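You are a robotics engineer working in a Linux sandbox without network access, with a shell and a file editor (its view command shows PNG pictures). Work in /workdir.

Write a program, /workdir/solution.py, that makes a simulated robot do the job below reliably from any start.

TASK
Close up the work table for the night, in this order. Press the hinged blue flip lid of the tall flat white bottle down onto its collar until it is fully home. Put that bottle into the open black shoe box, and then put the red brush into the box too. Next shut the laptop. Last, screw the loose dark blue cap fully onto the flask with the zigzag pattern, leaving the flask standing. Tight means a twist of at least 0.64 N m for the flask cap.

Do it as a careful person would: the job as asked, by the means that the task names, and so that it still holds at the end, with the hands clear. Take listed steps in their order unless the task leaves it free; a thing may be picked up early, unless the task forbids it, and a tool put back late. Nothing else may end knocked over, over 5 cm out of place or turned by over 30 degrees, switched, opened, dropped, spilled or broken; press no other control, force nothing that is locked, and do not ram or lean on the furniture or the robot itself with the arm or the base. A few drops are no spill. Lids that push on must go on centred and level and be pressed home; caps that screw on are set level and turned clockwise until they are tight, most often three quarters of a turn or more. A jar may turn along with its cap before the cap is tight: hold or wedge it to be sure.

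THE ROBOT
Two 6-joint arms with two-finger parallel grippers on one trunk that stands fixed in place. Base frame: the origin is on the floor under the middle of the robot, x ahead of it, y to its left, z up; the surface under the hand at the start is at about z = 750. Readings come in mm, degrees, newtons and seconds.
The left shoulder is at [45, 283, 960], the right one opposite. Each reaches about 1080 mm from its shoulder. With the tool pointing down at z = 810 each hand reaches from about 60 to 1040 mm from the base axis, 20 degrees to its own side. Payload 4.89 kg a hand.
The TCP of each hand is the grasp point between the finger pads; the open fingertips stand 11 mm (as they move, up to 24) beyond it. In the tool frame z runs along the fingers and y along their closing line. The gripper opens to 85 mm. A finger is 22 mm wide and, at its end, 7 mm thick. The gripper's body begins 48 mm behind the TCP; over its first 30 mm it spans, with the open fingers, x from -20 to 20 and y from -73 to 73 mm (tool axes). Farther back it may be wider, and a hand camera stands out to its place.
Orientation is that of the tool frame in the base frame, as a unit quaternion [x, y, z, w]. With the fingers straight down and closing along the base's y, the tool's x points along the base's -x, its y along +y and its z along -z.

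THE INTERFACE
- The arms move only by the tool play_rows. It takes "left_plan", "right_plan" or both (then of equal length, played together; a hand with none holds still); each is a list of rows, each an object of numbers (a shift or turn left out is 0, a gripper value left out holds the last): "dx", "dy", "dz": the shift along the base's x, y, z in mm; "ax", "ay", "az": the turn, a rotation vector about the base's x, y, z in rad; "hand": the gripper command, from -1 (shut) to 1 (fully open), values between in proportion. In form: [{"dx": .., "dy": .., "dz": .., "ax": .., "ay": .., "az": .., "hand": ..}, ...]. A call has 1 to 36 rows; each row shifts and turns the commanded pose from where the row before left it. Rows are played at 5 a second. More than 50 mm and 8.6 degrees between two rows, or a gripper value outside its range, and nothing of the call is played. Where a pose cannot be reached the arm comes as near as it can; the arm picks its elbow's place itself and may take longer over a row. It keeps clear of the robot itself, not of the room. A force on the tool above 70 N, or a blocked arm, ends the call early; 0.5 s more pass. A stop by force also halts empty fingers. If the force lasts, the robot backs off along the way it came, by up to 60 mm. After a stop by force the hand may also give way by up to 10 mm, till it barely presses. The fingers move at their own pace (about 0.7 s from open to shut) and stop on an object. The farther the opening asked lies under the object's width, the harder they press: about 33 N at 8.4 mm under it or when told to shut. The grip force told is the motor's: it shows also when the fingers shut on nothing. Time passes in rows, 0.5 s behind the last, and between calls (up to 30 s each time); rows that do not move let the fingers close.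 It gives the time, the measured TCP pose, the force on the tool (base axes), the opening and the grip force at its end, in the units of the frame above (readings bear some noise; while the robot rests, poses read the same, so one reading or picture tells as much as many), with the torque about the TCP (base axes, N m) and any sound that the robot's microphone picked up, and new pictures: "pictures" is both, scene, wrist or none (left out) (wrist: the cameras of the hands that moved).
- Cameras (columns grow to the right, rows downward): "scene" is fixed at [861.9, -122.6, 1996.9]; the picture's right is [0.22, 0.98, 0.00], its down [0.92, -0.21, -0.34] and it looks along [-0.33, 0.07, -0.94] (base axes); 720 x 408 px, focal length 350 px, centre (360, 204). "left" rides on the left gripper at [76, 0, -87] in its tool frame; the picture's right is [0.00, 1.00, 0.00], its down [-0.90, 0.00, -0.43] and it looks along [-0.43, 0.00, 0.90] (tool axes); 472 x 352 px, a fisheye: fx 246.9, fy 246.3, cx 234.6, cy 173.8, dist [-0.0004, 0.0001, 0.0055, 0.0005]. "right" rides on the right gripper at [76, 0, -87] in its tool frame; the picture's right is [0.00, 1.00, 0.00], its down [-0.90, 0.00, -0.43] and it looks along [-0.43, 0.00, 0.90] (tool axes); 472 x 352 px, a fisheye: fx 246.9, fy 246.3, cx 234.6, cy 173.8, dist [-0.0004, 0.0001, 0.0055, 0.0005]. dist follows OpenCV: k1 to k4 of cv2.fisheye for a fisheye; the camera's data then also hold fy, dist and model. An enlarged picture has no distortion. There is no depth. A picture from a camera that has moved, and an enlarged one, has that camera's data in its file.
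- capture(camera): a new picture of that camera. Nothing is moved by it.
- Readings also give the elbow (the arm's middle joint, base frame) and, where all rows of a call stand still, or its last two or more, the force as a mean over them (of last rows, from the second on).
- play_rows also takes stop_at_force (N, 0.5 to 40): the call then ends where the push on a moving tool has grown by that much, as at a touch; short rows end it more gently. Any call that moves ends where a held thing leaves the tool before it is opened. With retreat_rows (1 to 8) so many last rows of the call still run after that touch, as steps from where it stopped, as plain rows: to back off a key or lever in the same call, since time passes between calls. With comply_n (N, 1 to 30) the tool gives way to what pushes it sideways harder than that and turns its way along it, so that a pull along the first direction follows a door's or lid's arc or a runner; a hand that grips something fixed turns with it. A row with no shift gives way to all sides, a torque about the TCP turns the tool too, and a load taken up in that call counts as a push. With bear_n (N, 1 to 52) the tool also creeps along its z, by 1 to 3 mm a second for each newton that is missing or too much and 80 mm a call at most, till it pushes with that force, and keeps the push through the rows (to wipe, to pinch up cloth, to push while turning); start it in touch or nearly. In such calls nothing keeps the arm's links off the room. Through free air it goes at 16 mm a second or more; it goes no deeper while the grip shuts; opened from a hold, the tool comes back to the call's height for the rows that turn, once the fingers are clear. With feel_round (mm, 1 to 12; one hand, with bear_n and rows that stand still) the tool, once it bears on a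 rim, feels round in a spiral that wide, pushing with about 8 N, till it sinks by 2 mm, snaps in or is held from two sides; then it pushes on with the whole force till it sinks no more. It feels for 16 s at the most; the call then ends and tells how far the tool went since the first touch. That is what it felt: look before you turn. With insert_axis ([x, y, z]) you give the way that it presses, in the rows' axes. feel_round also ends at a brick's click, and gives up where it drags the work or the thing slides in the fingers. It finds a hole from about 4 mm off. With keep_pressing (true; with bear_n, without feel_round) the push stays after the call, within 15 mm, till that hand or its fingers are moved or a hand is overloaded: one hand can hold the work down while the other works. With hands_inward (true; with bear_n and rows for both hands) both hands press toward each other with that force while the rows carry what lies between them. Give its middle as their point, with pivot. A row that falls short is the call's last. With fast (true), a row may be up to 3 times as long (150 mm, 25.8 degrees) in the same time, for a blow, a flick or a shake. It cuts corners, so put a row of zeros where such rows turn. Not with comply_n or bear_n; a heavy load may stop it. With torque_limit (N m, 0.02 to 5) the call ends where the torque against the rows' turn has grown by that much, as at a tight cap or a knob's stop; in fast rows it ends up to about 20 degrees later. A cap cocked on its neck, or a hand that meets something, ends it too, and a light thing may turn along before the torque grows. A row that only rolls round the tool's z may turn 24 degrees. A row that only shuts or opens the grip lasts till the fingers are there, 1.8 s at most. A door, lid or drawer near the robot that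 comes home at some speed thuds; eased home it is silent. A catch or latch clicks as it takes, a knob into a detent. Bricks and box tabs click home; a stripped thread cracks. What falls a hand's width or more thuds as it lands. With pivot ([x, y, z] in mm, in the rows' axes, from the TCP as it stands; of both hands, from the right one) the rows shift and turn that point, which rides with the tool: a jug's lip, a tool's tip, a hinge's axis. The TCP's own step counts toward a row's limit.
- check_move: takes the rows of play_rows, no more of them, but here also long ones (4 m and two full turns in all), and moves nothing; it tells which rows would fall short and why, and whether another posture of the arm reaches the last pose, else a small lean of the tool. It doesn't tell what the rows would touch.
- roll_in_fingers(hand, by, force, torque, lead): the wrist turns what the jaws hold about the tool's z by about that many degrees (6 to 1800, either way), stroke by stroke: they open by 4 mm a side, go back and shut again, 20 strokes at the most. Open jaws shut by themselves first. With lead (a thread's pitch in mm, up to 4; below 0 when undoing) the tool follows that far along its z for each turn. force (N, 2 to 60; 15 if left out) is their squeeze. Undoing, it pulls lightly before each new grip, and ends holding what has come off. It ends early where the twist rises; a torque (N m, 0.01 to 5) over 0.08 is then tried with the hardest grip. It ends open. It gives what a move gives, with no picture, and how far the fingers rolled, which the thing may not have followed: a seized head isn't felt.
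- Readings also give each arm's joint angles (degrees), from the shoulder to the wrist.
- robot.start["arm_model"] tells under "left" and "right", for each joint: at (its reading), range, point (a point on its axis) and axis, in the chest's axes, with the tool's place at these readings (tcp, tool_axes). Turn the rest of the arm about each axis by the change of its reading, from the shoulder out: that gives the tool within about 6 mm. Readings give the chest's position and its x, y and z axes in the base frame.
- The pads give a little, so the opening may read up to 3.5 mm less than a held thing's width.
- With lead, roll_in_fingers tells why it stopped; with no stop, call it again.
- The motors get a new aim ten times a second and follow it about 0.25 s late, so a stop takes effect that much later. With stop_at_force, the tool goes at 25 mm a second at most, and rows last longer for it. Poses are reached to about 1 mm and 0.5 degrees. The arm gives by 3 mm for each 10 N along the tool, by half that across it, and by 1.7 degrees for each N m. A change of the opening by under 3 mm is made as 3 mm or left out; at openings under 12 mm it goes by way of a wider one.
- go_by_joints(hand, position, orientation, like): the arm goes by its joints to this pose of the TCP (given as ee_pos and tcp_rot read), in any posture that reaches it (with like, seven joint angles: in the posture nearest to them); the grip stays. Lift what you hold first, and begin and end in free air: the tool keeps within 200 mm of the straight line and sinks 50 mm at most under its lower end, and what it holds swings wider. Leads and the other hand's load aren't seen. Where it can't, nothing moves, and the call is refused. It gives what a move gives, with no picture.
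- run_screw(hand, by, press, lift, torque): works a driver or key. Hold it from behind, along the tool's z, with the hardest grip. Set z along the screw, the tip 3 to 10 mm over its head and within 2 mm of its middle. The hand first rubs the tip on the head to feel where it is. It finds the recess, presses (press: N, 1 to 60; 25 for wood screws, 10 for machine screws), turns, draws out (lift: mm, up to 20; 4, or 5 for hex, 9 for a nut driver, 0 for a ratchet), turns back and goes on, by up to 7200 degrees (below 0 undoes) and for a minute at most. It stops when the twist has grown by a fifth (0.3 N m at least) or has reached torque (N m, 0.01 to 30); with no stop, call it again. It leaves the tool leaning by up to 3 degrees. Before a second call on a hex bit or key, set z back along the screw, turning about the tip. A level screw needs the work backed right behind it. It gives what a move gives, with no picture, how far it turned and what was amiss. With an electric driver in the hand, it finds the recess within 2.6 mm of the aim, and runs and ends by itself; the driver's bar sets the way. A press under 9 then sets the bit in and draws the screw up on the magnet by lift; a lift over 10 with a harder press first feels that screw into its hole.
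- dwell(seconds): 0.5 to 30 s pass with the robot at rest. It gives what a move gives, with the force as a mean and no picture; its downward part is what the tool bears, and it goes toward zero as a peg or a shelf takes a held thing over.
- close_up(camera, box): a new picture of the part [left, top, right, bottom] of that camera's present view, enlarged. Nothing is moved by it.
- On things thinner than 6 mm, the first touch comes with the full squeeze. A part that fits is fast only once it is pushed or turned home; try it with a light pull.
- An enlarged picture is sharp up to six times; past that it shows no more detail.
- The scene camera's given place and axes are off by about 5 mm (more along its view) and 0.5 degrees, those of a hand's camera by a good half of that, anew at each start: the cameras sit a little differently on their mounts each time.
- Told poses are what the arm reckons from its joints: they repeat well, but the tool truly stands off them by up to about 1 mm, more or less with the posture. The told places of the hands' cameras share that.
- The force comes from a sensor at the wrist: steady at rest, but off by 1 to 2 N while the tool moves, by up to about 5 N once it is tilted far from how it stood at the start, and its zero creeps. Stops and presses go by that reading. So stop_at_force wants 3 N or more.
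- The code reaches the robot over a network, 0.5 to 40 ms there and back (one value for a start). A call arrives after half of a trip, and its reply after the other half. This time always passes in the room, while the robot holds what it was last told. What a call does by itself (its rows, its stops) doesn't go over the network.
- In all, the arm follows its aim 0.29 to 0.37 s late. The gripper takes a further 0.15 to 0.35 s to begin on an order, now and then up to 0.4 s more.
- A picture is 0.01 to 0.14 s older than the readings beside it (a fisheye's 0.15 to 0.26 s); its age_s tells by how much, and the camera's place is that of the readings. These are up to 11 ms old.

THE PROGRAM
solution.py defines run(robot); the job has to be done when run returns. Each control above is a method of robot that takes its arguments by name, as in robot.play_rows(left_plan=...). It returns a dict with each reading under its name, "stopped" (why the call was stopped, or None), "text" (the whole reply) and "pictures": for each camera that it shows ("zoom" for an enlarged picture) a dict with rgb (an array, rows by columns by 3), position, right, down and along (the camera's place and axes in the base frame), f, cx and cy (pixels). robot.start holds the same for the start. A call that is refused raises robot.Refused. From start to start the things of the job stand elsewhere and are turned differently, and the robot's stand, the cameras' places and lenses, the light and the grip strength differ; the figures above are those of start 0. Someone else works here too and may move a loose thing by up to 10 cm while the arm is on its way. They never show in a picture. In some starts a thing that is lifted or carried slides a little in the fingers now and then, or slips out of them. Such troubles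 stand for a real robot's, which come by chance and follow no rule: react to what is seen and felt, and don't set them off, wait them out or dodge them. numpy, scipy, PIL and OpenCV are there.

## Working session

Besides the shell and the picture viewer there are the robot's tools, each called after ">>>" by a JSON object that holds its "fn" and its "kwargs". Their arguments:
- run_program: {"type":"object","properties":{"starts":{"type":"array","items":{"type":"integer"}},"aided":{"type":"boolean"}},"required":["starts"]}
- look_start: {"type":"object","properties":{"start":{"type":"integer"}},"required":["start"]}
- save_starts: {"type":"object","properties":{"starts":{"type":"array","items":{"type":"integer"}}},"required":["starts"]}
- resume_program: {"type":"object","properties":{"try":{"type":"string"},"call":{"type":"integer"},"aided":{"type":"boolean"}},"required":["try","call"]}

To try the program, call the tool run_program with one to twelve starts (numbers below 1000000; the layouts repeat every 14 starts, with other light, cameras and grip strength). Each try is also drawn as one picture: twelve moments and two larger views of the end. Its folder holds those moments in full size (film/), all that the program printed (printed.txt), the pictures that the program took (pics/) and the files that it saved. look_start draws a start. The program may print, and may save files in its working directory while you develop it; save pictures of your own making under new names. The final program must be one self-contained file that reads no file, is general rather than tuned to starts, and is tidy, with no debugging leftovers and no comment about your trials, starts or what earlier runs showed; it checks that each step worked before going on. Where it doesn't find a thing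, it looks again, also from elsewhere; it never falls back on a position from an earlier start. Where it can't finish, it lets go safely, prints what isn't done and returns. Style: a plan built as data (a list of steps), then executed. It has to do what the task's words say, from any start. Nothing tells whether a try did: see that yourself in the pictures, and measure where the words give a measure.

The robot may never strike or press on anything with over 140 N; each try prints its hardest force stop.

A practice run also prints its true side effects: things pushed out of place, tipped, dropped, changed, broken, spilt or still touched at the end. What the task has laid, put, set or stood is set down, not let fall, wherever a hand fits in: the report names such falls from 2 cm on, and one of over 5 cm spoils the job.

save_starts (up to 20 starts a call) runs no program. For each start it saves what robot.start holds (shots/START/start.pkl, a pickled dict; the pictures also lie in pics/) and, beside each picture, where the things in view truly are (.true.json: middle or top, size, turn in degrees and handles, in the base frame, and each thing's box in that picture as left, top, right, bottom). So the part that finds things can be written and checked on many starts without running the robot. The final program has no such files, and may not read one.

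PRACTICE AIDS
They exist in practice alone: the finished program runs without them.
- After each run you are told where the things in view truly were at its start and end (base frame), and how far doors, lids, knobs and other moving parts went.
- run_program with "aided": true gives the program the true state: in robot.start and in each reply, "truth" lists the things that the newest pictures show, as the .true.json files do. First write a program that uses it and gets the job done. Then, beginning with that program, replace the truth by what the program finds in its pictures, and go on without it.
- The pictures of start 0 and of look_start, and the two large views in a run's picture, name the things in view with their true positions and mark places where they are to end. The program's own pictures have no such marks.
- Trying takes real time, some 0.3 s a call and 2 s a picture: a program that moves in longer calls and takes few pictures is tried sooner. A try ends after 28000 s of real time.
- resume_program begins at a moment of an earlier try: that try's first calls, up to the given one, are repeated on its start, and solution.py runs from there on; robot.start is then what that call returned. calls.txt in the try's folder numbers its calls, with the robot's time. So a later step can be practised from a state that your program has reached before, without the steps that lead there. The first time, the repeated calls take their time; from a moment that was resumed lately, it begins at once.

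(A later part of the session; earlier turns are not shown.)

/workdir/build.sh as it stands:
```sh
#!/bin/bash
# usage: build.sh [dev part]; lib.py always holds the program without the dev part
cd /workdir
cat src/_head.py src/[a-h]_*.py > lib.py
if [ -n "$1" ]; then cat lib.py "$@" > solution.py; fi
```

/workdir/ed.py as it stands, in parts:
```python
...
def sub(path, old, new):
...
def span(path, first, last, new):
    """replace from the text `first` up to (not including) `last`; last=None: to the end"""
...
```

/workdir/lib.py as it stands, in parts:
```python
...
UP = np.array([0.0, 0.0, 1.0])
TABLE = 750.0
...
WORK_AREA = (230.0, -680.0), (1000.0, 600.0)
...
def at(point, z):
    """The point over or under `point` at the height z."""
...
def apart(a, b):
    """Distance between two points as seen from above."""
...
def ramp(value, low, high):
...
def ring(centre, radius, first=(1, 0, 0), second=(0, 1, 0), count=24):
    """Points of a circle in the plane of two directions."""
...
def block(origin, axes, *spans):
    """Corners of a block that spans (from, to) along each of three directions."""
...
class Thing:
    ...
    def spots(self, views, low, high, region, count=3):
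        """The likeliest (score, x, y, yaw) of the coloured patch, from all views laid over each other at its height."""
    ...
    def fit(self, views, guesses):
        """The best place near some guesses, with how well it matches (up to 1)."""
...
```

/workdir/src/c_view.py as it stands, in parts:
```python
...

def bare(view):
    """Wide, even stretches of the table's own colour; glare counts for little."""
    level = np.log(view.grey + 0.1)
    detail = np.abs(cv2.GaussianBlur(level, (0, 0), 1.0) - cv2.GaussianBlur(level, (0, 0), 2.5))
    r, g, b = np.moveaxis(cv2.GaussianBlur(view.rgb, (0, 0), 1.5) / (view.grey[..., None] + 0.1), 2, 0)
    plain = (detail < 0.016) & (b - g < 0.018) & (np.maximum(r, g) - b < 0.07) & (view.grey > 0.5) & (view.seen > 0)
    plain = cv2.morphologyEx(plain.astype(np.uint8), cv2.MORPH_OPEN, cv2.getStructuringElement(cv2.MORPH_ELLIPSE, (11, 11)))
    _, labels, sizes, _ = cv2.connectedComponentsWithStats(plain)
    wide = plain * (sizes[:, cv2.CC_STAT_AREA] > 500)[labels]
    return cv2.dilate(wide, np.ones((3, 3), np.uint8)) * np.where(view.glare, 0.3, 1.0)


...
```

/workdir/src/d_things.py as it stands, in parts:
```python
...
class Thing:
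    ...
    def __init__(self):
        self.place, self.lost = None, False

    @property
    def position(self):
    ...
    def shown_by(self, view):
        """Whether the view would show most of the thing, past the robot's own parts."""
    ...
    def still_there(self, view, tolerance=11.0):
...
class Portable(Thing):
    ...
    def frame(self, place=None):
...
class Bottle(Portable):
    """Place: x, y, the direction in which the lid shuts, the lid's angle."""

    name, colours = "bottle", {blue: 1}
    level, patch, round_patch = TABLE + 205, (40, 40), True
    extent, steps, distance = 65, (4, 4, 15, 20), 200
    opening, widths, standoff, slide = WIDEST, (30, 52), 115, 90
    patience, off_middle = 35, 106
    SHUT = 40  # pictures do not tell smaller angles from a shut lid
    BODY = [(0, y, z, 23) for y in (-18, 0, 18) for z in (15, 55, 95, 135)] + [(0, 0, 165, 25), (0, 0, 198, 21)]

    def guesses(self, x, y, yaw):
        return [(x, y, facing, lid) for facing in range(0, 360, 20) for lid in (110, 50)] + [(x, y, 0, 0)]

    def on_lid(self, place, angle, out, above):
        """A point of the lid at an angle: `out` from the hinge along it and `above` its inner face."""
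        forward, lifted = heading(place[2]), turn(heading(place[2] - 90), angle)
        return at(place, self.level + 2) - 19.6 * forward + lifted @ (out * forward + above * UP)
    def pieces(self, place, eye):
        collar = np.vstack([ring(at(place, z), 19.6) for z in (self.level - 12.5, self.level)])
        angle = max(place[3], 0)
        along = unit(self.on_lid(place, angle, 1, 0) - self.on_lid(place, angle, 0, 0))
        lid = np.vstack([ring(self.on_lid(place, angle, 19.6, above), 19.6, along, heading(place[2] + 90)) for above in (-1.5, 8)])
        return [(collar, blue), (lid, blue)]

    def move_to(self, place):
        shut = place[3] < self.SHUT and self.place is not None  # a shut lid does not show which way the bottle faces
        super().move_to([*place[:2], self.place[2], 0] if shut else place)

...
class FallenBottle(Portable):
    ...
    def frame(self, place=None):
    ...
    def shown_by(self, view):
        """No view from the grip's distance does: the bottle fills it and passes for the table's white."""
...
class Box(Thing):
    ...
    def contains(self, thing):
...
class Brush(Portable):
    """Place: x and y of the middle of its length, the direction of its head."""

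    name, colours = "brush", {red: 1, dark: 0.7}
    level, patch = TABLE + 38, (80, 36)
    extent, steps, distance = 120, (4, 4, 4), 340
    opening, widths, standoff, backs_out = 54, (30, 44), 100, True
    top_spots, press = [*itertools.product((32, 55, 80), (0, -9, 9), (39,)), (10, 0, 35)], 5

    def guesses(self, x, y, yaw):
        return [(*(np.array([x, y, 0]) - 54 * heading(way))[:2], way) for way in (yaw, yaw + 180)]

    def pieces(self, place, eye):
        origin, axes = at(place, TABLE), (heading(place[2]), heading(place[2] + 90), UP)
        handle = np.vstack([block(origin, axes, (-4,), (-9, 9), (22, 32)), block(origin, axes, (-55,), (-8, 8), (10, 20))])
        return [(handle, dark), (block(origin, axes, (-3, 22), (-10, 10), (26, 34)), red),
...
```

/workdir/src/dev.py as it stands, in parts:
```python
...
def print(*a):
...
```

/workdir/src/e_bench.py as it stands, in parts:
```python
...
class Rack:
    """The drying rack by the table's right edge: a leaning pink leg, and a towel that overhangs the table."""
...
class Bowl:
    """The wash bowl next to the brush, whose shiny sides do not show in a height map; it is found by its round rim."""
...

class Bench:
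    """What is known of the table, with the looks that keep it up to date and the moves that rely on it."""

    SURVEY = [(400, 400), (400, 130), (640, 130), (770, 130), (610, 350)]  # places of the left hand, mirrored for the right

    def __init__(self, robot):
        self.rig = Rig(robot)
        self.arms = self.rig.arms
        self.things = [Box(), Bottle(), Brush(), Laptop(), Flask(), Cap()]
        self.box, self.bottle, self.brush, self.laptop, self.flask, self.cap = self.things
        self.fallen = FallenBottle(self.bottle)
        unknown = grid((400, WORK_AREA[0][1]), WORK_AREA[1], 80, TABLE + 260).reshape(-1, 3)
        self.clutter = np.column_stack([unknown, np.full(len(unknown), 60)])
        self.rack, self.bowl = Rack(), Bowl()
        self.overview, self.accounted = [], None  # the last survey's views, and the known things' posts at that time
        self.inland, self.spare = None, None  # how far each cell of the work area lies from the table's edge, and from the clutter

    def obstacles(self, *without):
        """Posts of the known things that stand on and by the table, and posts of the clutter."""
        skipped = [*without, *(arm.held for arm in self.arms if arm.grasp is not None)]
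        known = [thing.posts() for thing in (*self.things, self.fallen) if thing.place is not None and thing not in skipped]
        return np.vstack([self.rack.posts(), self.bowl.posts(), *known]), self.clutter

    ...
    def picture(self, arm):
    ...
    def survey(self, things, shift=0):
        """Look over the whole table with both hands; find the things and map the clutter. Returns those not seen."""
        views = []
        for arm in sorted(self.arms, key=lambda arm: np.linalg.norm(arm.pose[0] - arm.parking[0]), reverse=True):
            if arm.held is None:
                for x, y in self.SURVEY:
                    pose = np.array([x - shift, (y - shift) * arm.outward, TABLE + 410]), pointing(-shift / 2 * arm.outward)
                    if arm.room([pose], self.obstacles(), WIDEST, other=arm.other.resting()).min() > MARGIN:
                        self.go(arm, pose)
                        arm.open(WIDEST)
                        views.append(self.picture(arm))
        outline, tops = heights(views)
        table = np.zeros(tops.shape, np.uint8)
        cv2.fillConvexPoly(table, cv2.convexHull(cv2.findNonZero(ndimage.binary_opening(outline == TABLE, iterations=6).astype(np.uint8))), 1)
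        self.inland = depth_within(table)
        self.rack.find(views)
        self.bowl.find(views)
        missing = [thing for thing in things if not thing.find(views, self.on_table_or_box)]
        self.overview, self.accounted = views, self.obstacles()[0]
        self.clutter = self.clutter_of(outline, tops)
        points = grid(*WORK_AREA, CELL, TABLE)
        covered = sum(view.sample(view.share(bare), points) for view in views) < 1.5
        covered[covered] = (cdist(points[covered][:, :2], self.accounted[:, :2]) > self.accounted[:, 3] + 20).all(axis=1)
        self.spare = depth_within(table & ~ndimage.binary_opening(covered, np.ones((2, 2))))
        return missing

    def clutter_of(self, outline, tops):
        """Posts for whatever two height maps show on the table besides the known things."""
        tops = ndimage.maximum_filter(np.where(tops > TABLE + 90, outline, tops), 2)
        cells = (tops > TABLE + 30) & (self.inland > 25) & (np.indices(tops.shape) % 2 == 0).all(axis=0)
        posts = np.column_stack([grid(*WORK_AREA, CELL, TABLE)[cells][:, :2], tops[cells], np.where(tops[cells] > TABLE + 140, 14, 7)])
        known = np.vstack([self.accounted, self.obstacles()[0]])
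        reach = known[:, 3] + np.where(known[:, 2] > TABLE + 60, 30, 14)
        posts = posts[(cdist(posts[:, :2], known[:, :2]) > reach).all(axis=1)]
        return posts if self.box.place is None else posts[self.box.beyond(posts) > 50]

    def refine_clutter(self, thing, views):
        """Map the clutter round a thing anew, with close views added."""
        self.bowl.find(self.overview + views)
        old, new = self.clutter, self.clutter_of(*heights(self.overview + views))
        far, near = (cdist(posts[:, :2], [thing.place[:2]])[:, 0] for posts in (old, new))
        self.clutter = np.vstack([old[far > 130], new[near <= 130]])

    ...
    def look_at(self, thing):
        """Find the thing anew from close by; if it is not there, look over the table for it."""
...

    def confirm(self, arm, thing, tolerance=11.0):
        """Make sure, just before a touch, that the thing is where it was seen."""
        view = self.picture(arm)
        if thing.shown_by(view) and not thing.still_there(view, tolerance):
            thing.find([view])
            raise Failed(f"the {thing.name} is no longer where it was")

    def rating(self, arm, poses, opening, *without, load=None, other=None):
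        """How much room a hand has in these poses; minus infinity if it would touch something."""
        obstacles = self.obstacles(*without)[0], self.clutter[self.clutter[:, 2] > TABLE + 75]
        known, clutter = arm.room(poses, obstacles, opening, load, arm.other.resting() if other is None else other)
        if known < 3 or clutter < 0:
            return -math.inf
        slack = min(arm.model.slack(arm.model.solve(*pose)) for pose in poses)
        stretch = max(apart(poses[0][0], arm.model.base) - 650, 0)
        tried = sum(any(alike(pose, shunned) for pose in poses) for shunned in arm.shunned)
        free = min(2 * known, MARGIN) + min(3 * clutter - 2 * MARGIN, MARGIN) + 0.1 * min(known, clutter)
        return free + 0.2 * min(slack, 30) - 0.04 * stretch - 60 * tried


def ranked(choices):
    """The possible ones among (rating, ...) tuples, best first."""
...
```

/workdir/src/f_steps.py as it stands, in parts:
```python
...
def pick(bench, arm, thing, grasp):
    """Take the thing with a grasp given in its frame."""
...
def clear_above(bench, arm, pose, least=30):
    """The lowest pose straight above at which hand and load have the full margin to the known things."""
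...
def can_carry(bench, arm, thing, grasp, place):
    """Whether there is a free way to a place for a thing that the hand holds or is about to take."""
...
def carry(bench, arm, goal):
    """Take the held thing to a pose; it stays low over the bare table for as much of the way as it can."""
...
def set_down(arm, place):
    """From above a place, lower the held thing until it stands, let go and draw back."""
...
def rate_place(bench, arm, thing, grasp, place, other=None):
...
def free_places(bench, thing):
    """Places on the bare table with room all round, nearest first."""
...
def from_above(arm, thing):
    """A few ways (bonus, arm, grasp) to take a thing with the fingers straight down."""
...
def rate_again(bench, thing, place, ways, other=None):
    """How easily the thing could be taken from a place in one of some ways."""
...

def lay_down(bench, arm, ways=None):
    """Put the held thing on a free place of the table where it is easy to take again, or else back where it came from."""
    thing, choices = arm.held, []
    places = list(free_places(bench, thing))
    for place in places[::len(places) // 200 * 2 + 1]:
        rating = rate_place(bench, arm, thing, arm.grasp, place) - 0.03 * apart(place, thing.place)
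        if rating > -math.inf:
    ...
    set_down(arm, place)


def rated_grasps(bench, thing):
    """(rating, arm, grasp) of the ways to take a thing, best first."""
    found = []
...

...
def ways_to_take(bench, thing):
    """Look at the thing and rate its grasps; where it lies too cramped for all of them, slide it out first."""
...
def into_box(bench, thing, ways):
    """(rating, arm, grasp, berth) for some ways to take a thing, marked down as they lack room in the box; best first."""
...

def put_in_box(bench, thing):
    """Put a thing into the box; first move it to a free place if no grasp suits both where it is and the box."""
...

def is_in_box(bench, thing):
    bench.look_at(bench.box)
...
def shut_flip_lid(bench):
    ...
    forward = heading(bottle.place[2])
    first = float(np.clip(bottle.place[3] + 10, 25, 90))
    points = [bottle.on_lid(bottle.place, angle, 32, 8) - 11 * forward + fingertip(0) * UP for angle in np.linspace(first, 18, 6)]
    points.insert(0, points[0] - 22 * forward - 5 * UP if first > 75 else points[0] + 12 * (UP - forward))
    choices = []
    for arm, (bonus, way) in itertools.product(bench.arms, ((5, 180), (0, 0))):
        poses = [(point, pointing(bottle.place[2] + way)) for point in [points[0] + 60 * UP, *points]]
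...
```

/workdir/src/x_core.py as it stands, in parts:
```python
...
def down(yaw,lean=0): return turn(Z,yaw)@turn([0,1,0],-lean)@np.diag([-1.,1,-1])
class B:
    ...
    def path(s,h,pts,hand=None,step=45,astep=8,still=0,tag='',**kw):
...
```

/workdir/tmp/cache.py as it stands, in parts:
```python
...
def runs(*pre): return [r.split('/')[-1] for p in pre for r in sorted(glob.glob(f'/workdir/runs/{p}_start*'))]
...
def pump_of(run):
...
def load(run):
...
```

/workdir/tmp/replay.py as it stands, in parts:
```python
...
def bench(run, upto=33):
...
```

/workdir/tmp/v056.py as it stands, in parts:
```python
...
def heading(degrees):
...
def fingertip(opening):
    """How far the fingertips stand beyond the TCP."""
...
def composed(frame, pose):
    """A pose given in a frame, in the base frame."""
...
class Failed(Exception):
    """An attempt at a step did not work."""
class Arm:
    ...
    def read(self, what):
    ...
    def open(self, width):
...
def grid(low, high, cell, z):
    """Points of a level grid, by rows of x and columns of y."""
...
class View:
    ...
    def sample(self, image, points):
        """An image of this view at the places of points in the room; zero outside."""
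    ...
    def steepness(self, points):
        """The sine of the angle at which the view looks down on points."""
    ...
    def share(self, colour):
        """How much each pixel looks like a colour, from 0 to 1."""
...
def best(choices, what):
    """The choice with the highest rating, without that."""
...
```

View /workdir/tmp/m.png

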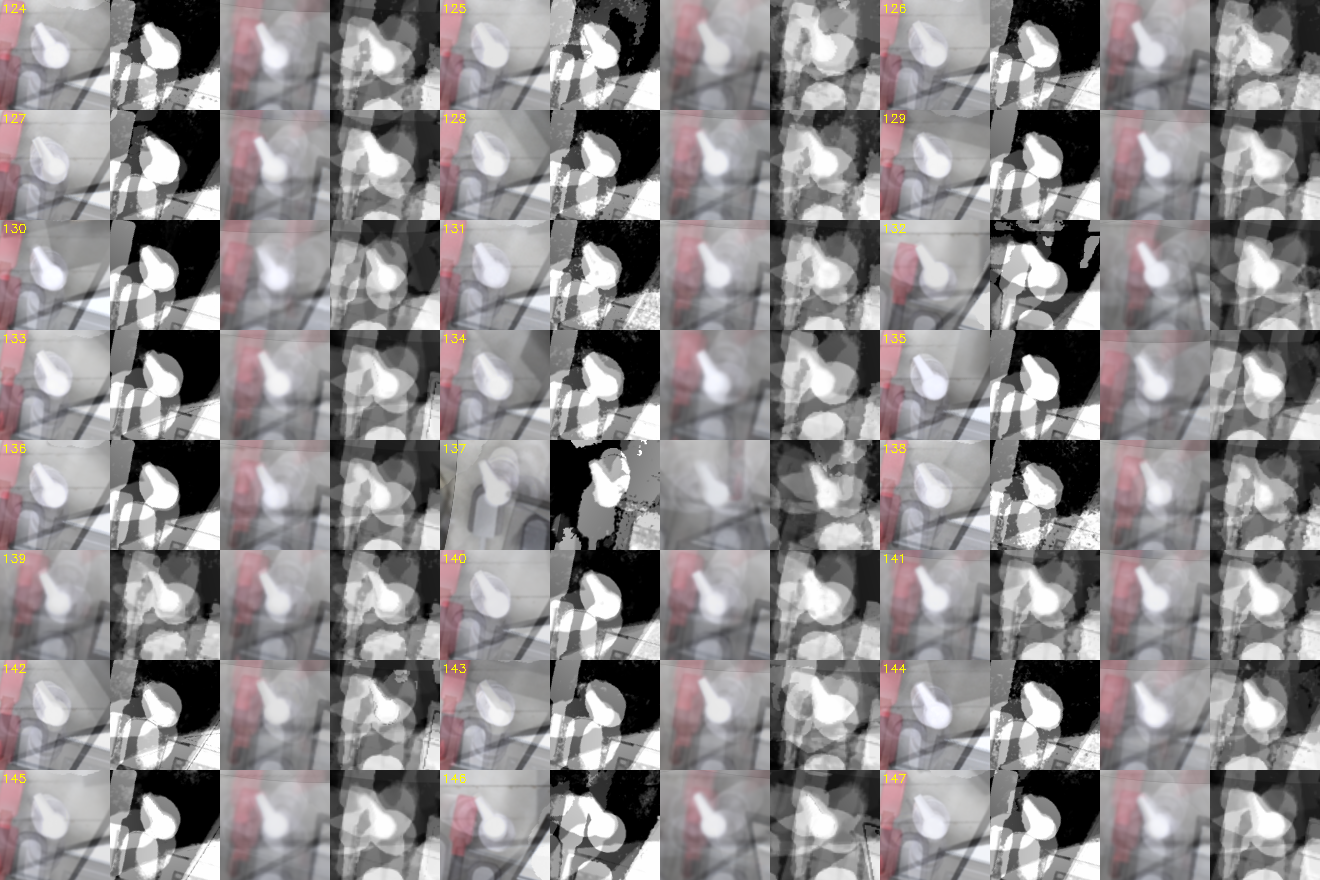

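```bash
cd /workdir && cat > tmp/q.py <<'EOF'
import sys; sys.path.insert(0,'tmp')
from cache import *
import time
def find(views,feat,cell=2.0):
    pts=L.grid(*L.WORK_AREA,cell,917)
    w=[v.sample(v.seen,pts)*v.steepness(pts)**4 for v in views]
    im=(sum(a*v.sample(feat(v),pts) for a,v in zip(w,views))/(sum(w)+0.05)).astype(np.float32)
    off=L.grid((-20,-20),(21,21),1,0)*cell; sc=[]
    for yaw in range(0,360,10):
        al,ac=off@L.heading(yaw),off@L.heading(yaw+90)
        head=np.hypot(al,ac)-12; noz=np.maximum(np.abs(al-19)-9,np.abs(ac)-4.5)
        b=np.minimum(head,noz); out=(b>1.5)&(b<6)
        k=lambda ins,o:(ins/ins.sum()-o/o.sum()).astype(np.float32)
        sc.append(np.minimum(cv2.filter2D(im,-1,k(head<-1,out&(head<noz))),cv2.filter2D(im,-1,k((noz<-1)&(head>0),out&(noz<head)))))
    sc=np.array(sc); best=sc.max(0); return pts,best,sc.argmax(0)*10
feats=dict(g=lambda v:v.grey,gm=lambda v:v.grey*(0.5+0.5*v.share(L.milky)))
for run in runs(*sys.argv[1:]):
    sv,close=load(run); p=pump_of(run); s=run[-3:]
    for nm,f in feats.items():
      for views in (sv,sv+close):
        t=time.time(); pts,best,yaw=find(views,f); near=np.linalg.norm(pts[...,:2]-p[:2],axis=2)<25
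        i=np.unravel_index(np.where(near,best,-1).argmax(),best.shape)
        s+=f' |{nm} {best[i]:.2f}/{best[~near].max():.2f} {pts[i][0]-p[0]:+.0f} {pts[i][1]-p[1]:+.0f} {yaw[i]}'
    print(s)
print(time.time()-t)
EOF
(python3 tmp/q.py 056 > tmp/a.txt & python3 tmp/q.py 057 > tmp/b.txt; wait); cat tmp/a.txt tmp/b.txt
```

```text
124 |g 0.26/0.36 -2 -1 210 |g 0.26/0.36 -2 -1 210 |gm 0.33/0.24 +8 -1 200 |gm 0.35/0.24 -2 -1 210
125 |g 0.21/0.34 -4 +1 210 |g 0.18/0.34 -4 +1 0 |gm 0.27/0.35 -4 +1 210 |gm 0.25/0.35 -4 -1 210
126 |g 0.27/0.35 -4 -5 210 |g 0.24/0.35 -4 -5 210 |gm 0.36/0.36 +0 -7 200 |gm 0.34/0.36 -2 -3 210
127 |g 0.31/0.36 +2 -3 210 |g 0.24/0.36 +0 -3 210 |gm 0.39/0.38 +2 -1 210 |gm 0.35/0.38 +0 -1 210
128 |g 0.27/0.37 -6 -1 210 |g 0.24/0.37 -6 -1 210 |gm 0.37/0.27 -2 -3 200 |gm 0.33/0.26 -6 +1 220
129 |g 0.30/0.37 -2 +1 210 |g 0.29/0.37 -2 +1 210 |gm 0.39/0.26 -2 +1 210 |gm 0.40/0.26 -2 +1 210
130 |g 0.25/0.30 +4 +9 260 |g 0.26/0.30 -2 -3 210 |gm 0.36/0.24 +0 -1 210 |gm 0.38/0.26 +0 -5 200
131 |g 0.26/0.39 -4 +1 210 |g 0.23/0.39 -4 -1 210 |gm 0.34/0.23 -4 +1 210 |gm 0.32/0.23 -4 -1 210
132 |g 0.32/0.36 -4 -1 210 |g 0.27/0.36 -4 -1 210 |gm 0.40/0.37 -4 +1 210 |gm 0.38/0.37 -4 -1 210
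133 |g 0.26/0.40 -4 +1 210 |g 0.23/0.40 -4 +1 210 |gm 0.34/0.24 -2 -1 200 |gm 0.35/0.22 -4 -1 210
134 |g 0.31/0.34 -2 +1 210 |g 0.27/0.34 -2 +1 210 |gm 0.39/0.24 -2 -3 200 |gm 0.36/0.24 -2 -3 200
135 |g 0.28/0.30 -2 -1 210 |g 0.26/0.30 -2 -3 210 |gm 0.38/0.27 +0 -1 210 |gm 0.40/0.27 -2 +1 220
1.27290940284729
136 |g 0.24/0.41 -2 -1 210 |g 0.23/0.41 -2 -5 200 |gm 0.31/0.29 +6 -1 200 |gm 0.33/0.29 +0 -5 200
137 |g 0.19/0.36 -4 -1 20 |g 0.17/0.36 -10 -1 10 |gm 0.31/0.24 -4 +1 210 |gm 0.34/0.24 -4 +1 210
138 |g 0.22/0.36 -6 +3 210 |g 0.19/0.36 -4 +9 290 |gm 0.29/0.24 -6 +7 320 |gm 0.26/0.23 -8 +5 340
139 |g 0.27/0.33 -4 +3 210 |g 0.27/0.33 -4 +3 210 |gm 0.38/0.33 -4 +3 210 |gm 0.38/0.33 -4 +3 210
140 |g 0.26/0.34 -2 -3 210 |g 0.22/0.34 -4 -3 210 |gm 0.33/0.29 -2 -1 210 |gm 0.32/0.29 -2 -1 210
141 |g 0.31/0.36 -8 -1 210 |g 0.31/0.36 -8 -1 210 |gm 0.39/0.26 -6 +1 210 |gm 0.39/0.26 -6 +1 210
142 |g 0.21/0.35 -8 -1 210 |g 0.18/0.35 -6 -3 200 |gm 0.33/0.26 -6 +1 210 |gm 0.28/0.26 -6 -1 210
143 |g 0.25/0.35 -8 +3 210 |g 0.22/0.35 -4 -1 200 |gm 0.31/0.38 -6 +3 210 |gm 0.28/0.38 -6 -1 200
144 |g 0.28/0.31 -2 -3 210 |g 0.28/0.30 -4 -1 210 |gm 0.40/0.26 -2 -3 210 |gm 0.40/0.24 -2 -1 210
145 |g 0.23/0.39 -4 -1 210 |g 0.20/0.39 -2 -5 200 |gm 0.31/0.38 -2 -1 210 |gm 0.32/0.38 -2 -3 210
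146 |g 0.30/0.35 -4 -3 210 |g 0.27/0.35 -4 -3 210 |gm 0.38/0.27 -4 -3 210 |gm 0.39/0.27 -2 -3 210
147 |g 0.25/0.37 -2 +1 210 |g 0.20/0.37 -2 -1 210 |gm 0.35/0.22 -2 +1 210 |gm 0.29/0.22 -2 -1 210
1.2880117893218994
```

```bash
cd /workdir && cat > tmp/q.py <<'EOF'
import sys; sys.path.insert(0,'tmp')
from cache import *
from lib import *
import time
def gleaming(view):
    return ramp(view.grey, 0.9, 1.1) * (0.5 + 0.5 * view.share(milky))
class Pump(Thing):
    name, colours = "pump", {gleaming: 2, milky: 1}
    level, patch, round_patch = TABLE + 167, (24, 24), True
    extent, steps = 130, (3, 3, 15)
    enough=0.0
    def guesses(self, x, y, yaw):
        return [(x, y, way) for way in range(0, 360, 20)]
    def middle(self, place):
        return at(place, TABLE + 110)
    def pieces(self, place, eye):
        axes = heading(place[2]), heading(place[2] + 90), UP
        body, neck = (np.vstack([ring(at(place, TABLE + z), radius) for z in span]) for radius, span in ((21, (5, 105)), (17, (105, 138))))
        return [(body, milky), (neck, milky), (ring(at(place, self.level), 12), gleaming), (block(at(place, self.level), axes, (0, 28), (-4, 4), (0,)), gleaming)]
for run in runs(*sys.argv[1:]):
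    sv,close=load(run); p=pump_of(run); s=run[-3:]
    for views in (sv,sv+close):
        t=time.time(); P=Pump(); fits=[(sc,*P.fit(views,P.guesses(*sp))) for sc,*sp in P.spots(views,*WORK_AREA,None,4)]
        s+=' ||'
        for sc,pl,q in fits:
            s+= f' [{sc:.2f} {q:.2f} {pl[0]-p[0]:+.0f} {pl[1]-p[1]:+.0f} {pl[2]%360:.0f}]' if apart(pl,p)<25 else f' {sc:.2f}/{q:.2f}'
    print(s)
print(time.time()-t)
EOF
(python3 tmp/q.py 056 > tmp/a.txt & python3 tmp/q.py 057 > tmp/b.txt; wait); cat tmp/a.txt tmp/b.txt
```

```text
124 || [0.75 0.75 +4 -2 202] 0.41/0.00 0.38/-0.38 0.35/-0.28 || [0.75 0.83 +1 -0 209] 0.41/0.00 0.38/0.00 0.36/-0.28
125 || [0.62 0.66 -4 +1 208] 0.32/-0.14 0.31/-0.08 0.30/-0.22 || [0.65 0.83 -2 +1 207] 0.32/0.13 [0.32 0.57 -3 +0 354] 0.31/0.20
126 || [0.75 0.68 -0 -4 206] 0.42/-0.10 0.39/0.00 0.38/-0.11 || [0.75 0.81 -0 -3 207] 0.42/0.00 0.39/-0.03 0.38/-0.11
127 || [0.70 0.73 +1 -2 212] 0.41/0.00 [0.36 0.61 -1 -1 355] 0.34/-0.31 || [0.67 0.76 -0 -0 214] 0.41/0.00 [0.37 0.64 -1 -0 356] 0.37/0.59
128 || [0.77 0.77 -3 +0 208] 0.38/-0.25 0.38/0.47 0.38/0.00 || [0.75 0.78 -2 +0 212] 0.40/0.80 0.38/-0.25 0.37/0.00
129 || [0.79 0.74 -0 +2 208] 0.43/0.00 0.39/-0.13 [0.35 0.60 -1 +2 1] || [0.78 0.81 -1 +2 212] 0.43/0.00 0.39/0.00 0.38/0.55
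130 || [0.71 0.76 +3 -1 203] 0.48/-0.50 0.45/0.24 0.44/-0.16 || [0.72 0.78 +2 -2 211] 0.46/-0.48 0.45/0.00 0.44/0.00
131 || [0.75 0.82 -1 +2 208] 0.35/-0.15 0.35/0.00 0.33/-0.53 || [0.74 0.84 -2 +1 211] 0.35/-0.15 0.35/0.00 0.34/0.43
132 || [0.81 0.72 -1 +0 207] 0.40/-0.19 0.38/-0.08 [0.37 0.62 -2 +1 16] || [0.79 0.77 -2 +0 209] 0.40/-0.19 0.38/-0.08 0.36/-0.09
133 || [0.76 0.75 -1 +2 207] 0.43/0.00 0.38/-0.09 0.35/-0.32 || [0.75 0.86 -2 +2 211] 0.43/0.00 0.38/0.51 0.38/0.00
134 || [0.72 0.74 -2 -1 206] 0.43/-0.16 0.41/0.00 [0.37 0.56 -4 -2 22] || [0.73 0.87 -2 -0 207] 0.43/0.00 0.41/0.00 [0.38 0.63 -4 -1 7]
135 || [0.75 0.70 -0 +0 206] 0.47/-0.14 0.44/-0.26 [0.37 0.51 +0 -0 341] || [0.77 0.83 -0 -0 211] 0.47/0.00 0.44/0.00 0.39/0.43
2.936681032180786
136 || [0.66 0.70 +2 -2 205] 0.42/0.00 0.41/0.09 0.35/-0.14 || [0.70 0.80 +1 -0 209] 0.42/0.00 0.41/0.00 0.39/0.49
137 || [0.71 0.58 -0 +2 208] [0.37 0.51 -1 +1 24] 0.34/0.16 0.32/0.23 || [0.71 0.60 -0 +2 206] [0.33 0.52 -1 +2 11] 0.32/0.22 0.32/0.26
138 || [0.61 0.51 -0 +2 199] 0.34/0.00 0.32/0.00 0.31/-0.53 || [0.63 0.75 -2 +1 209] 0.36/0.52 0.34/0.00 0.31/0.00
139 || [0.70 0.70 -4 +2 206] 0.34/0.17 0.29/-0.57 0.28/-0.77 || [0.70 0.70 -4 +2 206] 0.34/0.17 0.29/-0.57 0.28/-0.77
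140 || [0.71 0.60 -2 -2 211] 0.38/0.00 [0.37 0.52 -4 -2 356] 0.34/-0.41 || [0.74 0.81 -2 -0 208] [0.39 0.56 -3 +1 352] 0.38/0.00 0.34/0.00
141 || [0.78 0.81 -6 -0 208] 0.41/0.00 0.36/-0.24 0.35/-0.44 || [0.78 0.81 -6 -0 208] 0.41/0.00 0.36/-0.24 0.35/-0.44
142 || [0.71 0.71 -5 +1 209] 0.44/0.58 0.36/0.11 0.35/0.29 || [0.67 0.76 -3 +0 208] 0.44/0.58 0.37/0.47 0.34/0.19
143 || [0.63 0.66 -7 +3 208] 0.46/-0.51 0.37/-0.46 0.37/-0.07 || [0.59 0.73 -5 +2 208] 0.46/-0.51 0.37/-0.46 0.37/-0.07
144 || [0.72 0.79 -1 -3 209] 0.54/-0.45 0.44/0.00 0.42/0.10 || [0.74 0.88 -1 +0 211] 0.52/-0.46 0.44/0.00 0.42/0.00
145 || [0.74 0.75 +0 -1 207] 0.51/-0.96 0.39/-0.96 0.37/0.00 || [0.75 0.84 +0 -1 209] 0.51/-0.96 0.39/-0.96 0.38/0.46
146 || [0.79 0.73 -1 -2 209] [0.39 0.55 -1 -2 332] 0.37/-0.95 0.36/-0.56 || [0.80 0.78 -1 -2 209] [0.38 0.64 -1 -2 7] 0.37/-0.95 0.36/-0.56
147 || [0.73 0.69 -0 +3 205] 0.43/0.00 0.38/-0.28 0.35/-0.51 || [0.68 0.78 +0 +1 209] 0.43/0.00 0.38/0.58 0.38/0.00
2.8414828777313232
```

```bash
cd /workdir && ls tmp/*.py | tr '\n' ' '; cat tmp/dry.py; cat tmp/x_short.py; grep -l "arm_model" tmp/*.py src/*.py
```

```text
tmp/cache.py tmp/dry.py tmp/e.py tmp/e_tidy.py tmp/ends.py tmp/geo.py tmp/lib_a.py tmp/m.py tmp/paths.py tmp/probe.py tmp/q.py tmp/replay.py tmp/resume.py tmp/slips.py tmp/some.py tmp/t.py tmp/t1.py tmp/t10.py tmp/t11.py tmp/t12.py tmp/t13.py tmp/t14.py tmp/t15.py tmp/t2.py tmp/t20.py tmp/t21.py tmp/t22.py tmp/t23.py tmp/t24.py tmp/t25.py tmp/t26.py tmp/t27.py tmp/t28.py tmp/t30.py tmp/t31.py tmp/t32.py tmp/t33.py tmp/t34.py tmp/t35.py tmp/t36.py tmp/t37.py tmp/t38.py tmp/t39.py tmp/t40.py tmp/t41.py tmp/t42.py tmp/t43.py tmp/t44.py tmp/t45.py tmp/t46.py tmp/t47.py tmp/t48.py tmp/t49.py tmp/t5.py tmp/t50.py tmp/t51.py tmp/t52.py tmp/t53.py tmp/t54.py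 tmp/t55.py tmp/t56.py tmp/t57.py tmp/t6.py tmp/t60.py tmp/t61.py tmp/t62.py tmp/t63.py tmp/t64.py tmp/t7.py tmp/t70.py tmp/t71.py tmp/t72.py tmp/t73.py tmp/t74.py tmp/t75.py tmp/t76.py tmp/t77.py tmp/t8.py tmp/t9.py tmp/unused.py tmp/v046.py tmp/v052.py tmp/v055.py tmp/v056.py tmp/x1.py tmp/x1_brush.py tmp/x1_fall.py tmp/x2.py tmp/x_drop.py tmp/x_one.py tmp/x_short.py tmp/x_survey.py """dev: the whole plan on a kinematic stand-in, with the maps of real surveys. usage: dry.py LAYOUTS SEEDS"""
import sys,time,pickle,os,io,contextlib; sys.path.insert(0,'/workdir/tmp')
from replay import *
RUNS={0:'039_start42',1:'039_start43',2:'039_start44',3:'039_start45',4:'039_start46',5:'039_start47',6:'039_start48',7:'039_start49',8:'021_start8',9:'022_start37',10:'042_start52',11:'042_start53',12:'022_start40',13:'022_start41'}
def maps(i):
    f=f'/workdir/tmp/map{i}.pkl'
    if not os.path.exists(f):
        log,_=logv.load(RUNS[i]); import re
        upto=int(re.search(r'\[find (\d+)\]',open(f'/workdir/runs/{RUNS[i]}/dev.txt').read())[1])
        b,vs=bench(RUNS[i],upto)
        text=open(f'/workdir/runs/{RUNS[i]}/dev.txt').read()
        for t in (b.bottle,b.brush,b.flask,b.cap):
            m=re.search(r'\[find (\d+)\] '+t.name+' [23]v True',text)
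            if m:
                close=[v for v in vs if v.n<=int(m[1])][-3:]; old=t.place.copy(); t.find(close)
                if L.apart(old,t.place)<15: b.refine_clutter(t,close)
                else: t.place=old
        pickle.dump(dict(clutter=b.clutter,inland=b.inland,spare=b.spare,accounted=b.accounted,foot=b.rack.foot,bowl=b.bowl.middle,places=[t.place for t in b.things]),open(f,'wb'))
    return pickle.load(open(f,'rb'))
def dry(i,seed,verbose=False):
    M=maps(i); rng=np.random.default_rng(seed*100+i); notes=[]; W=[0]; G=[99,'']
    robot=fake.Fake(tr.start(i),L.Kinematics); b=L.Bench(robot); stage=['']
    b.picture=lambda arm:None; b.confirm=lambda *a:None; b.refine_clutter=lambda *a:None
    def look(t):
        v=b.views_of(t)
        if len(v)<2: notes.append(f'{len(v)} views of {t.name}')
        if not v: raise L.Failed('no view of '+t.name)
        return v
    b.look_at=look
    class Done(Exception): pass
    def stop(v): raise Done
    h=L.heights; L.heights=stop
    try: b.survey([])
    except Done: pass
    except L.Failed as e: return 'survey: '+str(e)
    finally: L.heights=h
    b.clutter,b.inland,b.spare,b.accounted,b.rack.foot,b.bowl.middle=[M[k] for k in('clutter','inland','spare','accounted','foot','bowl')]
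    for t,p in zip(b.things,M['places']): t.place=p.copy()
    moved=''
    if seed>=1000:
        b.box.place=b.bottle.place=b.flask.place=None
        B=lambda t:np.array([[*t.place,z,38] for z in (790,850,910)]) if t is b.flask else (t.posts()-[0,0,10,0] if t is b.box else L.placed(t.balls(),t.frame()))
        for t,lo,hi,gap in ((b.box,(390,170,0),(600,440,180),0),(b.bottle,(295,-220,0,110),(575,180,360,110),17),(b.flask,(345,-490),(525,-85),23)):
            while 1:
                t.place=rng.uniform(lo,hi)
                if L.gap_to_posts(B(t),np.vstack(b.obstacles(t)))>gap and (t is b.box or b.box.beyond(B(t)).min()>20) and B(t)[:,0].min()>235 and b.box.beyond(b.clutter).min()>0 and b.box.beyond(b.brush.posts()).min()>15: break
        moved=str([t.place[:3].round().astype(int).tolist() for t in (b.box,b.bottle,b.flask)])
    elif seed:
        t=[b.bottle,b.brush,b.flask,b.cap][seed%4]; p0=t.place.copy()
        for _ in range(300):
            t.place[:2]=p0[:2]+rng.uniform(40,100)*L.heading(rng.uniform(0,360))[:2]
            B=np.array([[*t.place,z,38] for z in (790,850,910)]) if t is b.flask else L.placed(t.balls(),t.frame())
            if L.gap_to_posts(B,np.vstack(b.obstacles(t)))>3 and L.looked_up(b.inland,B).min()>45 and b.box.beyond(B).min()>0 and (t is b.brush or L.looked_up(b.spare,B).min()>10): break
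        else: t.place=p0
        moved=f'{t.name}->{t.place[:2].round(0)}'
    grip=L.grip; sq=L.Arm.squeeze; touch=L.Arm.touch; saved=(L.measure_mouth,L.turn_cap,L.best)
    def g(bench,arm,thing,*a): W[0]=np.mean(thing.widths); grip(bench,arm,thing,*a)
    def s(arm): robot.st[arm.name+'_grip_width']=b.rig.state[arm.name+'_grip_width']=W[0]; return W[0]
    def tch(arm,pose,step,force): arm.follow([L.raised(pose,11)]); return True
    def mouth(bench,arm):
        P=L.beside_mouth(bench,arm); first=round(L.wrap(L.azimuth(-P[0][1][:,0])-arm.bearing(bench.flask.position)))
        if first!=-80: notes.append(f'mouth {first}')
        for p in P[::4]: bench.go(arm,p)
    def tc(bench,arm): bench.cap.turned=350; return L.SNUG
    def bst(ch,what):
        ch=list(ch); r=max((c[0] for c in ch),default=-np.inf)
        if verbose: print('   ',what,round(r,0))
        if what.startswith(('lay','slide')): notes.append(what.split()[0]+' '+what.split()[2])
        elif r<0: notes.append(f'{what} {r:.0f}')
        if what.startswith(('slide','reach')): W[0]=0
        return saved[2](ch,what)
    L.grip,L.Arm.squeeze,L.Arm.touch,L.measure_mouth,L.turn_cap,L.best=g,s,tch,mouth,tc,bst
    ld=L.lay_down
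    def lay(bench,arm,*a): t=arm.held; ld(bench,arm,*a); notes.append('lay '+t.name+(str(t.place[:3].round().astype(int).tolist()) if verbose else ''))
    L.lay_down=lay
    rf=L.release_flask
    def rel(h):
        if b.cap.floor==750: notes.append('make way')
        rf(h)
    L.release_flask=rel
    try:
        for step in L.PLAN[1:]:
            for k in range(3):
                try:
                    with contextlib.redirect_stdout(sys.stdout if verbose else io.StringIO()):
                        L.let_go(b)
                        try: step.act(b)
                        except L.Failed as e:
                            if 'no lid to press' in str(e): b.bottle.place[3]=0
                            elif 'onto its base' not in str(e): raise
                        if step.check and not step.check(b): notes.append('check '+step.task); continue
                    break
                except L.Failed as e: notes.append('!'+str(e))
            else: return f'FAIL {moved} {step.task}: {notes}'
    finally: L.grip,L.Arm.squeeze,L.Arm.touch=grip,sq,touch; L.measure_mouth,L.turn_cap,L.best=saved; dry.b=b; L.lay_down=ld; L.release_flask=rf
    return f'ok {moved} {notes}'
if __name__=='__main__':
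    for seed in eval(sys.argv[2]):
        for i in eval(sys.argv[1]):
            t=time.time(); r=dry(i,seed,len(sys.argv)>3); print(i,seed,f'{time.time()-t:.0f}s',r,flush=True)
ATTEMPTS = 5
PLAN[3:-1] = []
tmp/lib_a.py
tmp/resume.py
tmp/t1.py
tmp/v046.py
tmp/v052.py
tmp/v055.py
tmp/v056.py
src/b_robot.py
```

```bash
cd /workdir && cat > tmp/e.py <<'EOF'
from ed import *
sub('src/c_view.py','''def bare(view):''','''def gleaming(view):
    """White plastic that faces the light, brighter than the table."""
    return ramp(view.grey, 0.9, 1.1) * (0.5 + 0.5 * view.share(milky))


def bare(view):''')
sub('src/e_bench.py','''class Bench:
''','''class Pump(Thing):
    """The foam bottle next to the brush, whose nozzle does not show in a height map. Place: x, y, the direction of the nozzle."""

    name, colours = "pump", {gleaming: 2, milky: 1}
    level, patch, round_patch = TABLE + 169, (24, 24), True
    extent, steps = 130, (3, 3, 15)

    def guesses(self, x, y, yaw):
        return [(x, y, way) for way in range(0, 360, 20)]

    def middle(self, place):
        return at(place, TABLE + 110)

    def pieces(self, place, eye):
        body = np.vstack([ring(at(place, TABLE + z), radius) for z, radius in ((5, 21), (105, 21), (138, 17))])
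        nozzle = block(at(place, self.level), (heading(place[2]), heading(place[2] + 90), UP), (0, 28), (-4, 4), (0,))
        return [(body, milky), (ring(at(place, self.level), 12), gleaming), (nozzle, gleaming)]

    def posts(self):
        if self.place is None:
            return np.zeros((0, 4))
        parts = (0, -28, 24), (0, 2, 16), (17, 2, 9), (25, 2, 9)
        return np.array([[*(self.position + out * heading(self.place[2]) + above * UP), radius] for out, above, radius in parts])


class Bench:
''')
sub('src/e_bench.py','self.rack, self.bowl = Rack(), Bowl()','self.rack, self.bowl, self.pump = Rack(), Bowl(), Pump()')
sub('src/e_bench.py','*known]), self.clutter','*known]), np.vstack([self.clutter, self.pump.posts()])')
sub('src/e_bench.py','''        self.bowl.find(views)
''','''        self.bowl.find(views)
        self.pump.find(views, self.on_table_or_box)
''')
sub('src/e_bench.py','''        self.bowl.find(self.overview + views)
''','''        self.bowl.find(self.overview + views)
        if self.pump.place is not None and apart(self.pump.place, thing.place) < 200:
            self.pump.find(self.overview + views)
''')
sub('src/e_bench.py','known = np.vstack([self.accounted, self.obstacles()[0]])','known = np.vstack([self.accounted, self.obstacles()[0], self.pump.posts()[:1]])')
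sub('src/e_bench.py','''        obstacles = self.obstacles(*without)[0], self.clutter[self.clutter[:, 2] > TABLE + 75]
''','''        posts, others = self.obstacles(*without)
        obstacles = posts, others[others[:, 2] > TABLE + 75]
''')
span('src/e_bench.py','    def confirm(','    def rating(','''    def confirm(self, arm, thing, tolerance=11.0):
        """Make sure, just before a touch, that the thing is where it was seen, unless views from so close have misled there."""
        view = self.picture(arm)
        misleading = thing.missed_at is not None and apart(thing.missed_at, thing.place) < 6
        if not misleading and thing.shown_by(view) and not thing.still_there(view, tolerance):
            thing.missed_at = thing.position
            thing.find([view])
            raise Failed(f"the {thing.name} is no longer where it was")

''')
sub('src/d_things.py','''        self.place, self.lost = None, False
''','''        self.place, self.lost = None, False
        self.missed_at = None  # where a view from close by last failed to show it
''')
# the flip lid
sub('src/d_things.py','''    extent, steps, distance = 65, (4, 4, 15, 20), 200
''','''    extent, steps, tries, distance = 65, (4, 4, 15, 20), 4, 200
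''')
sub('src/d_things.py','''    SHUT = 40  # pictures do not tell smaller angles from a shut lid
''','''    SHUT, WIDE_OPEN = 40, 150  # pictures do not tell smaller angles from a shut lid
''')
sub('src/d_things.py','''        return [(x, y, facing, lid) for facing in range(0, 360, 20) for lid in (110, 50)] + [(x, y, 0, 0)]
''','''        """The blue patch is the collar, or else the open lid behind it."""
        return [(x, y, 0, 0)] + [(*(np.array([x, y, 0]) + ahead * heading(facing))[:2], facing, lid)
                                 for facing in range(0, 360, 20) for ahead, lid in ((0, 50), (0, 110), (30, 110), (0, 145), (38, 145))]
''')
sub('src/d_things.py','''        angle = max(place[3], 0)
        along''','''        angle = np.clip(place[3], 0, self.WIDE_OPEN)
        along''')
sub('src/d_things.py','''self.place[2], 0] if shut else place)''','''self.place[2], 0] if shut else [*place[:3], min(place[3], self.WIDE_OPEN)])''')
span('src/f_steps.py','''    first = float(np.clip(bottle.place[3] + 10''','''    choices = []
    for arm, (bonus, way)''','''
    def behind_lid(angle):
        """A lid that leans back meets the fingers with its rim, else their tips meet its back."""
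        back, rim = (bottle.on_lid(bottle.place, angle, out, 8) for out in (32, 43))
        return at(rim if angle > 90 else back, back[2] + fingertip(0)) - 11 * forward

    points = [behind_lid(angle) for angle in np.linspace(max(bottle.place[3], Bottle.SHUT) + 10, 18, 8)]
    points[0] -= 6 * forward
''')
# the brush
sub('src/d_things.py','''    opening, widths, standoff, backs_out = 54, (30, 44), 100, True
''','''    enough = 0.25  # it shows less red when it lies on its back or side
    opening, widths, standoff, backs_out = 54, (22, 44), 100, True
''')
span('src/f_steps.py','def lay_down(','def rated_grasps(','''def resting_place(bench, arm, thing, grasp, ways=None):
    """A free place of the table to which a hand can carry the thing and where it is easy to take again, or None."""
    places, choices = list(free_places(bench, thing)), []
    for place in places[::len(places) // 200 * 2 + 1]:
        rating = rate_place(bench, arm, thing, grasp, place) - 0.03 * apart(place, thing.place)
        if rating > -math.inf:
            choices.append((rating + max(rate_again(bench, thing, place, ways or from_above(arm, thing)), -200), place))
    return next((place for _, place in ranked(choices)[:12] if can_carry(bench, arm, thing, grasp, place)), None)


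def put_down(bench, arm, place):
    """Carry the held thing to a place of the table, or with None back to where it came from, and set it down."""
    pose = composed(arm.held.frame(place), arm.grasp)
    carry(bench, arm, clear_above(bench, arm, pose, int(np.clip(arm.pose[0][2] - pose[0][2], 30, arm.held.slide + 15))))
    set_down(arm, place)


def lay_down(bench, arm, ways=None):
    put_down(bench, arm, resting_place(bench, arm, arm.held, arm.grasp, ways))


''')
span('src/f_steps.py','def put_in_box(','def is_in_box(','''def move_aside(bench, thing, grasps):
    """Move the thing to a free place where a grasp that suits the box has room; False if there is no such place."""
    wanted = into_box(bench, thing, [(bonus, arm, grasp) for arm in bench.arms for bonus, grasp in thing.grasps()])
    for arm in dict.fromkeys(arm for _, arm, _ in grasps):
        grasp = next(grasp for _, hand, grasp in grasps if hand is arm)
        place = resting_place(bench, arm, thing, grasp, [way[:3] for way in wanted[:8]])
        if place is not None:
            pick(bench, arm, thing, grasp)
            put_down(bench, arm, place)
            return True
    return False


def put_in_box(bench, thing):
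    """Put a thing into the box; first move it aside if no grasp suits both where it is and the box."""
    bench.look_at(bench.box)
    for moves_left in (2, 1, 0):
        grasps = ways_to_take(bench, thing)
        if bench.box.contains(thing) and (not grasps or thing.stowed(bench.box)):
            return
        way = next((way for way in into_box(bench, thing, grasps[:16]) if can_carry(bench, way[1], thing, *way[2:])), None)
        if (way and way[0] > grasps[0][0] - thing.patience) or not moves_left or not move_aside(bench, thing, grasps):
            break
    if way is None:
        raise Failed(f"there is no room to take the {thing.name} into the box")
    _, arm, grasp, berth = way
    pick(bench, arm, thing, grasp)
    carry(bench, arm, clear_above(bench, arm, composed(thing.frame(berth), grasp)))
    set_down(arm, berth)


''')
EOF
python3 -c "import sys; sys.path.insert(0,'.'); exec(open('tmp/e.py').read())" && ./build.sh && echo ok
```

```text
Traceback (most recent call last):
  File "<string>", line 1, in <module>
    import sys; sys.path.insert(0,'.'); exec(open('tmp/e.py').read())
                                        ~~~~^^^^^^^^^^^^^^^^^^^^^^^^^
  File "<string>", line 2, in <module>
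  File "/workdir/ed.py", line 4, in sub
    s=open(path).read()
      ~~~~^^^^^^
FileNotFoundError: [Errno 2] No such file or directory: '/workdir/src/src/c_view.py'
```

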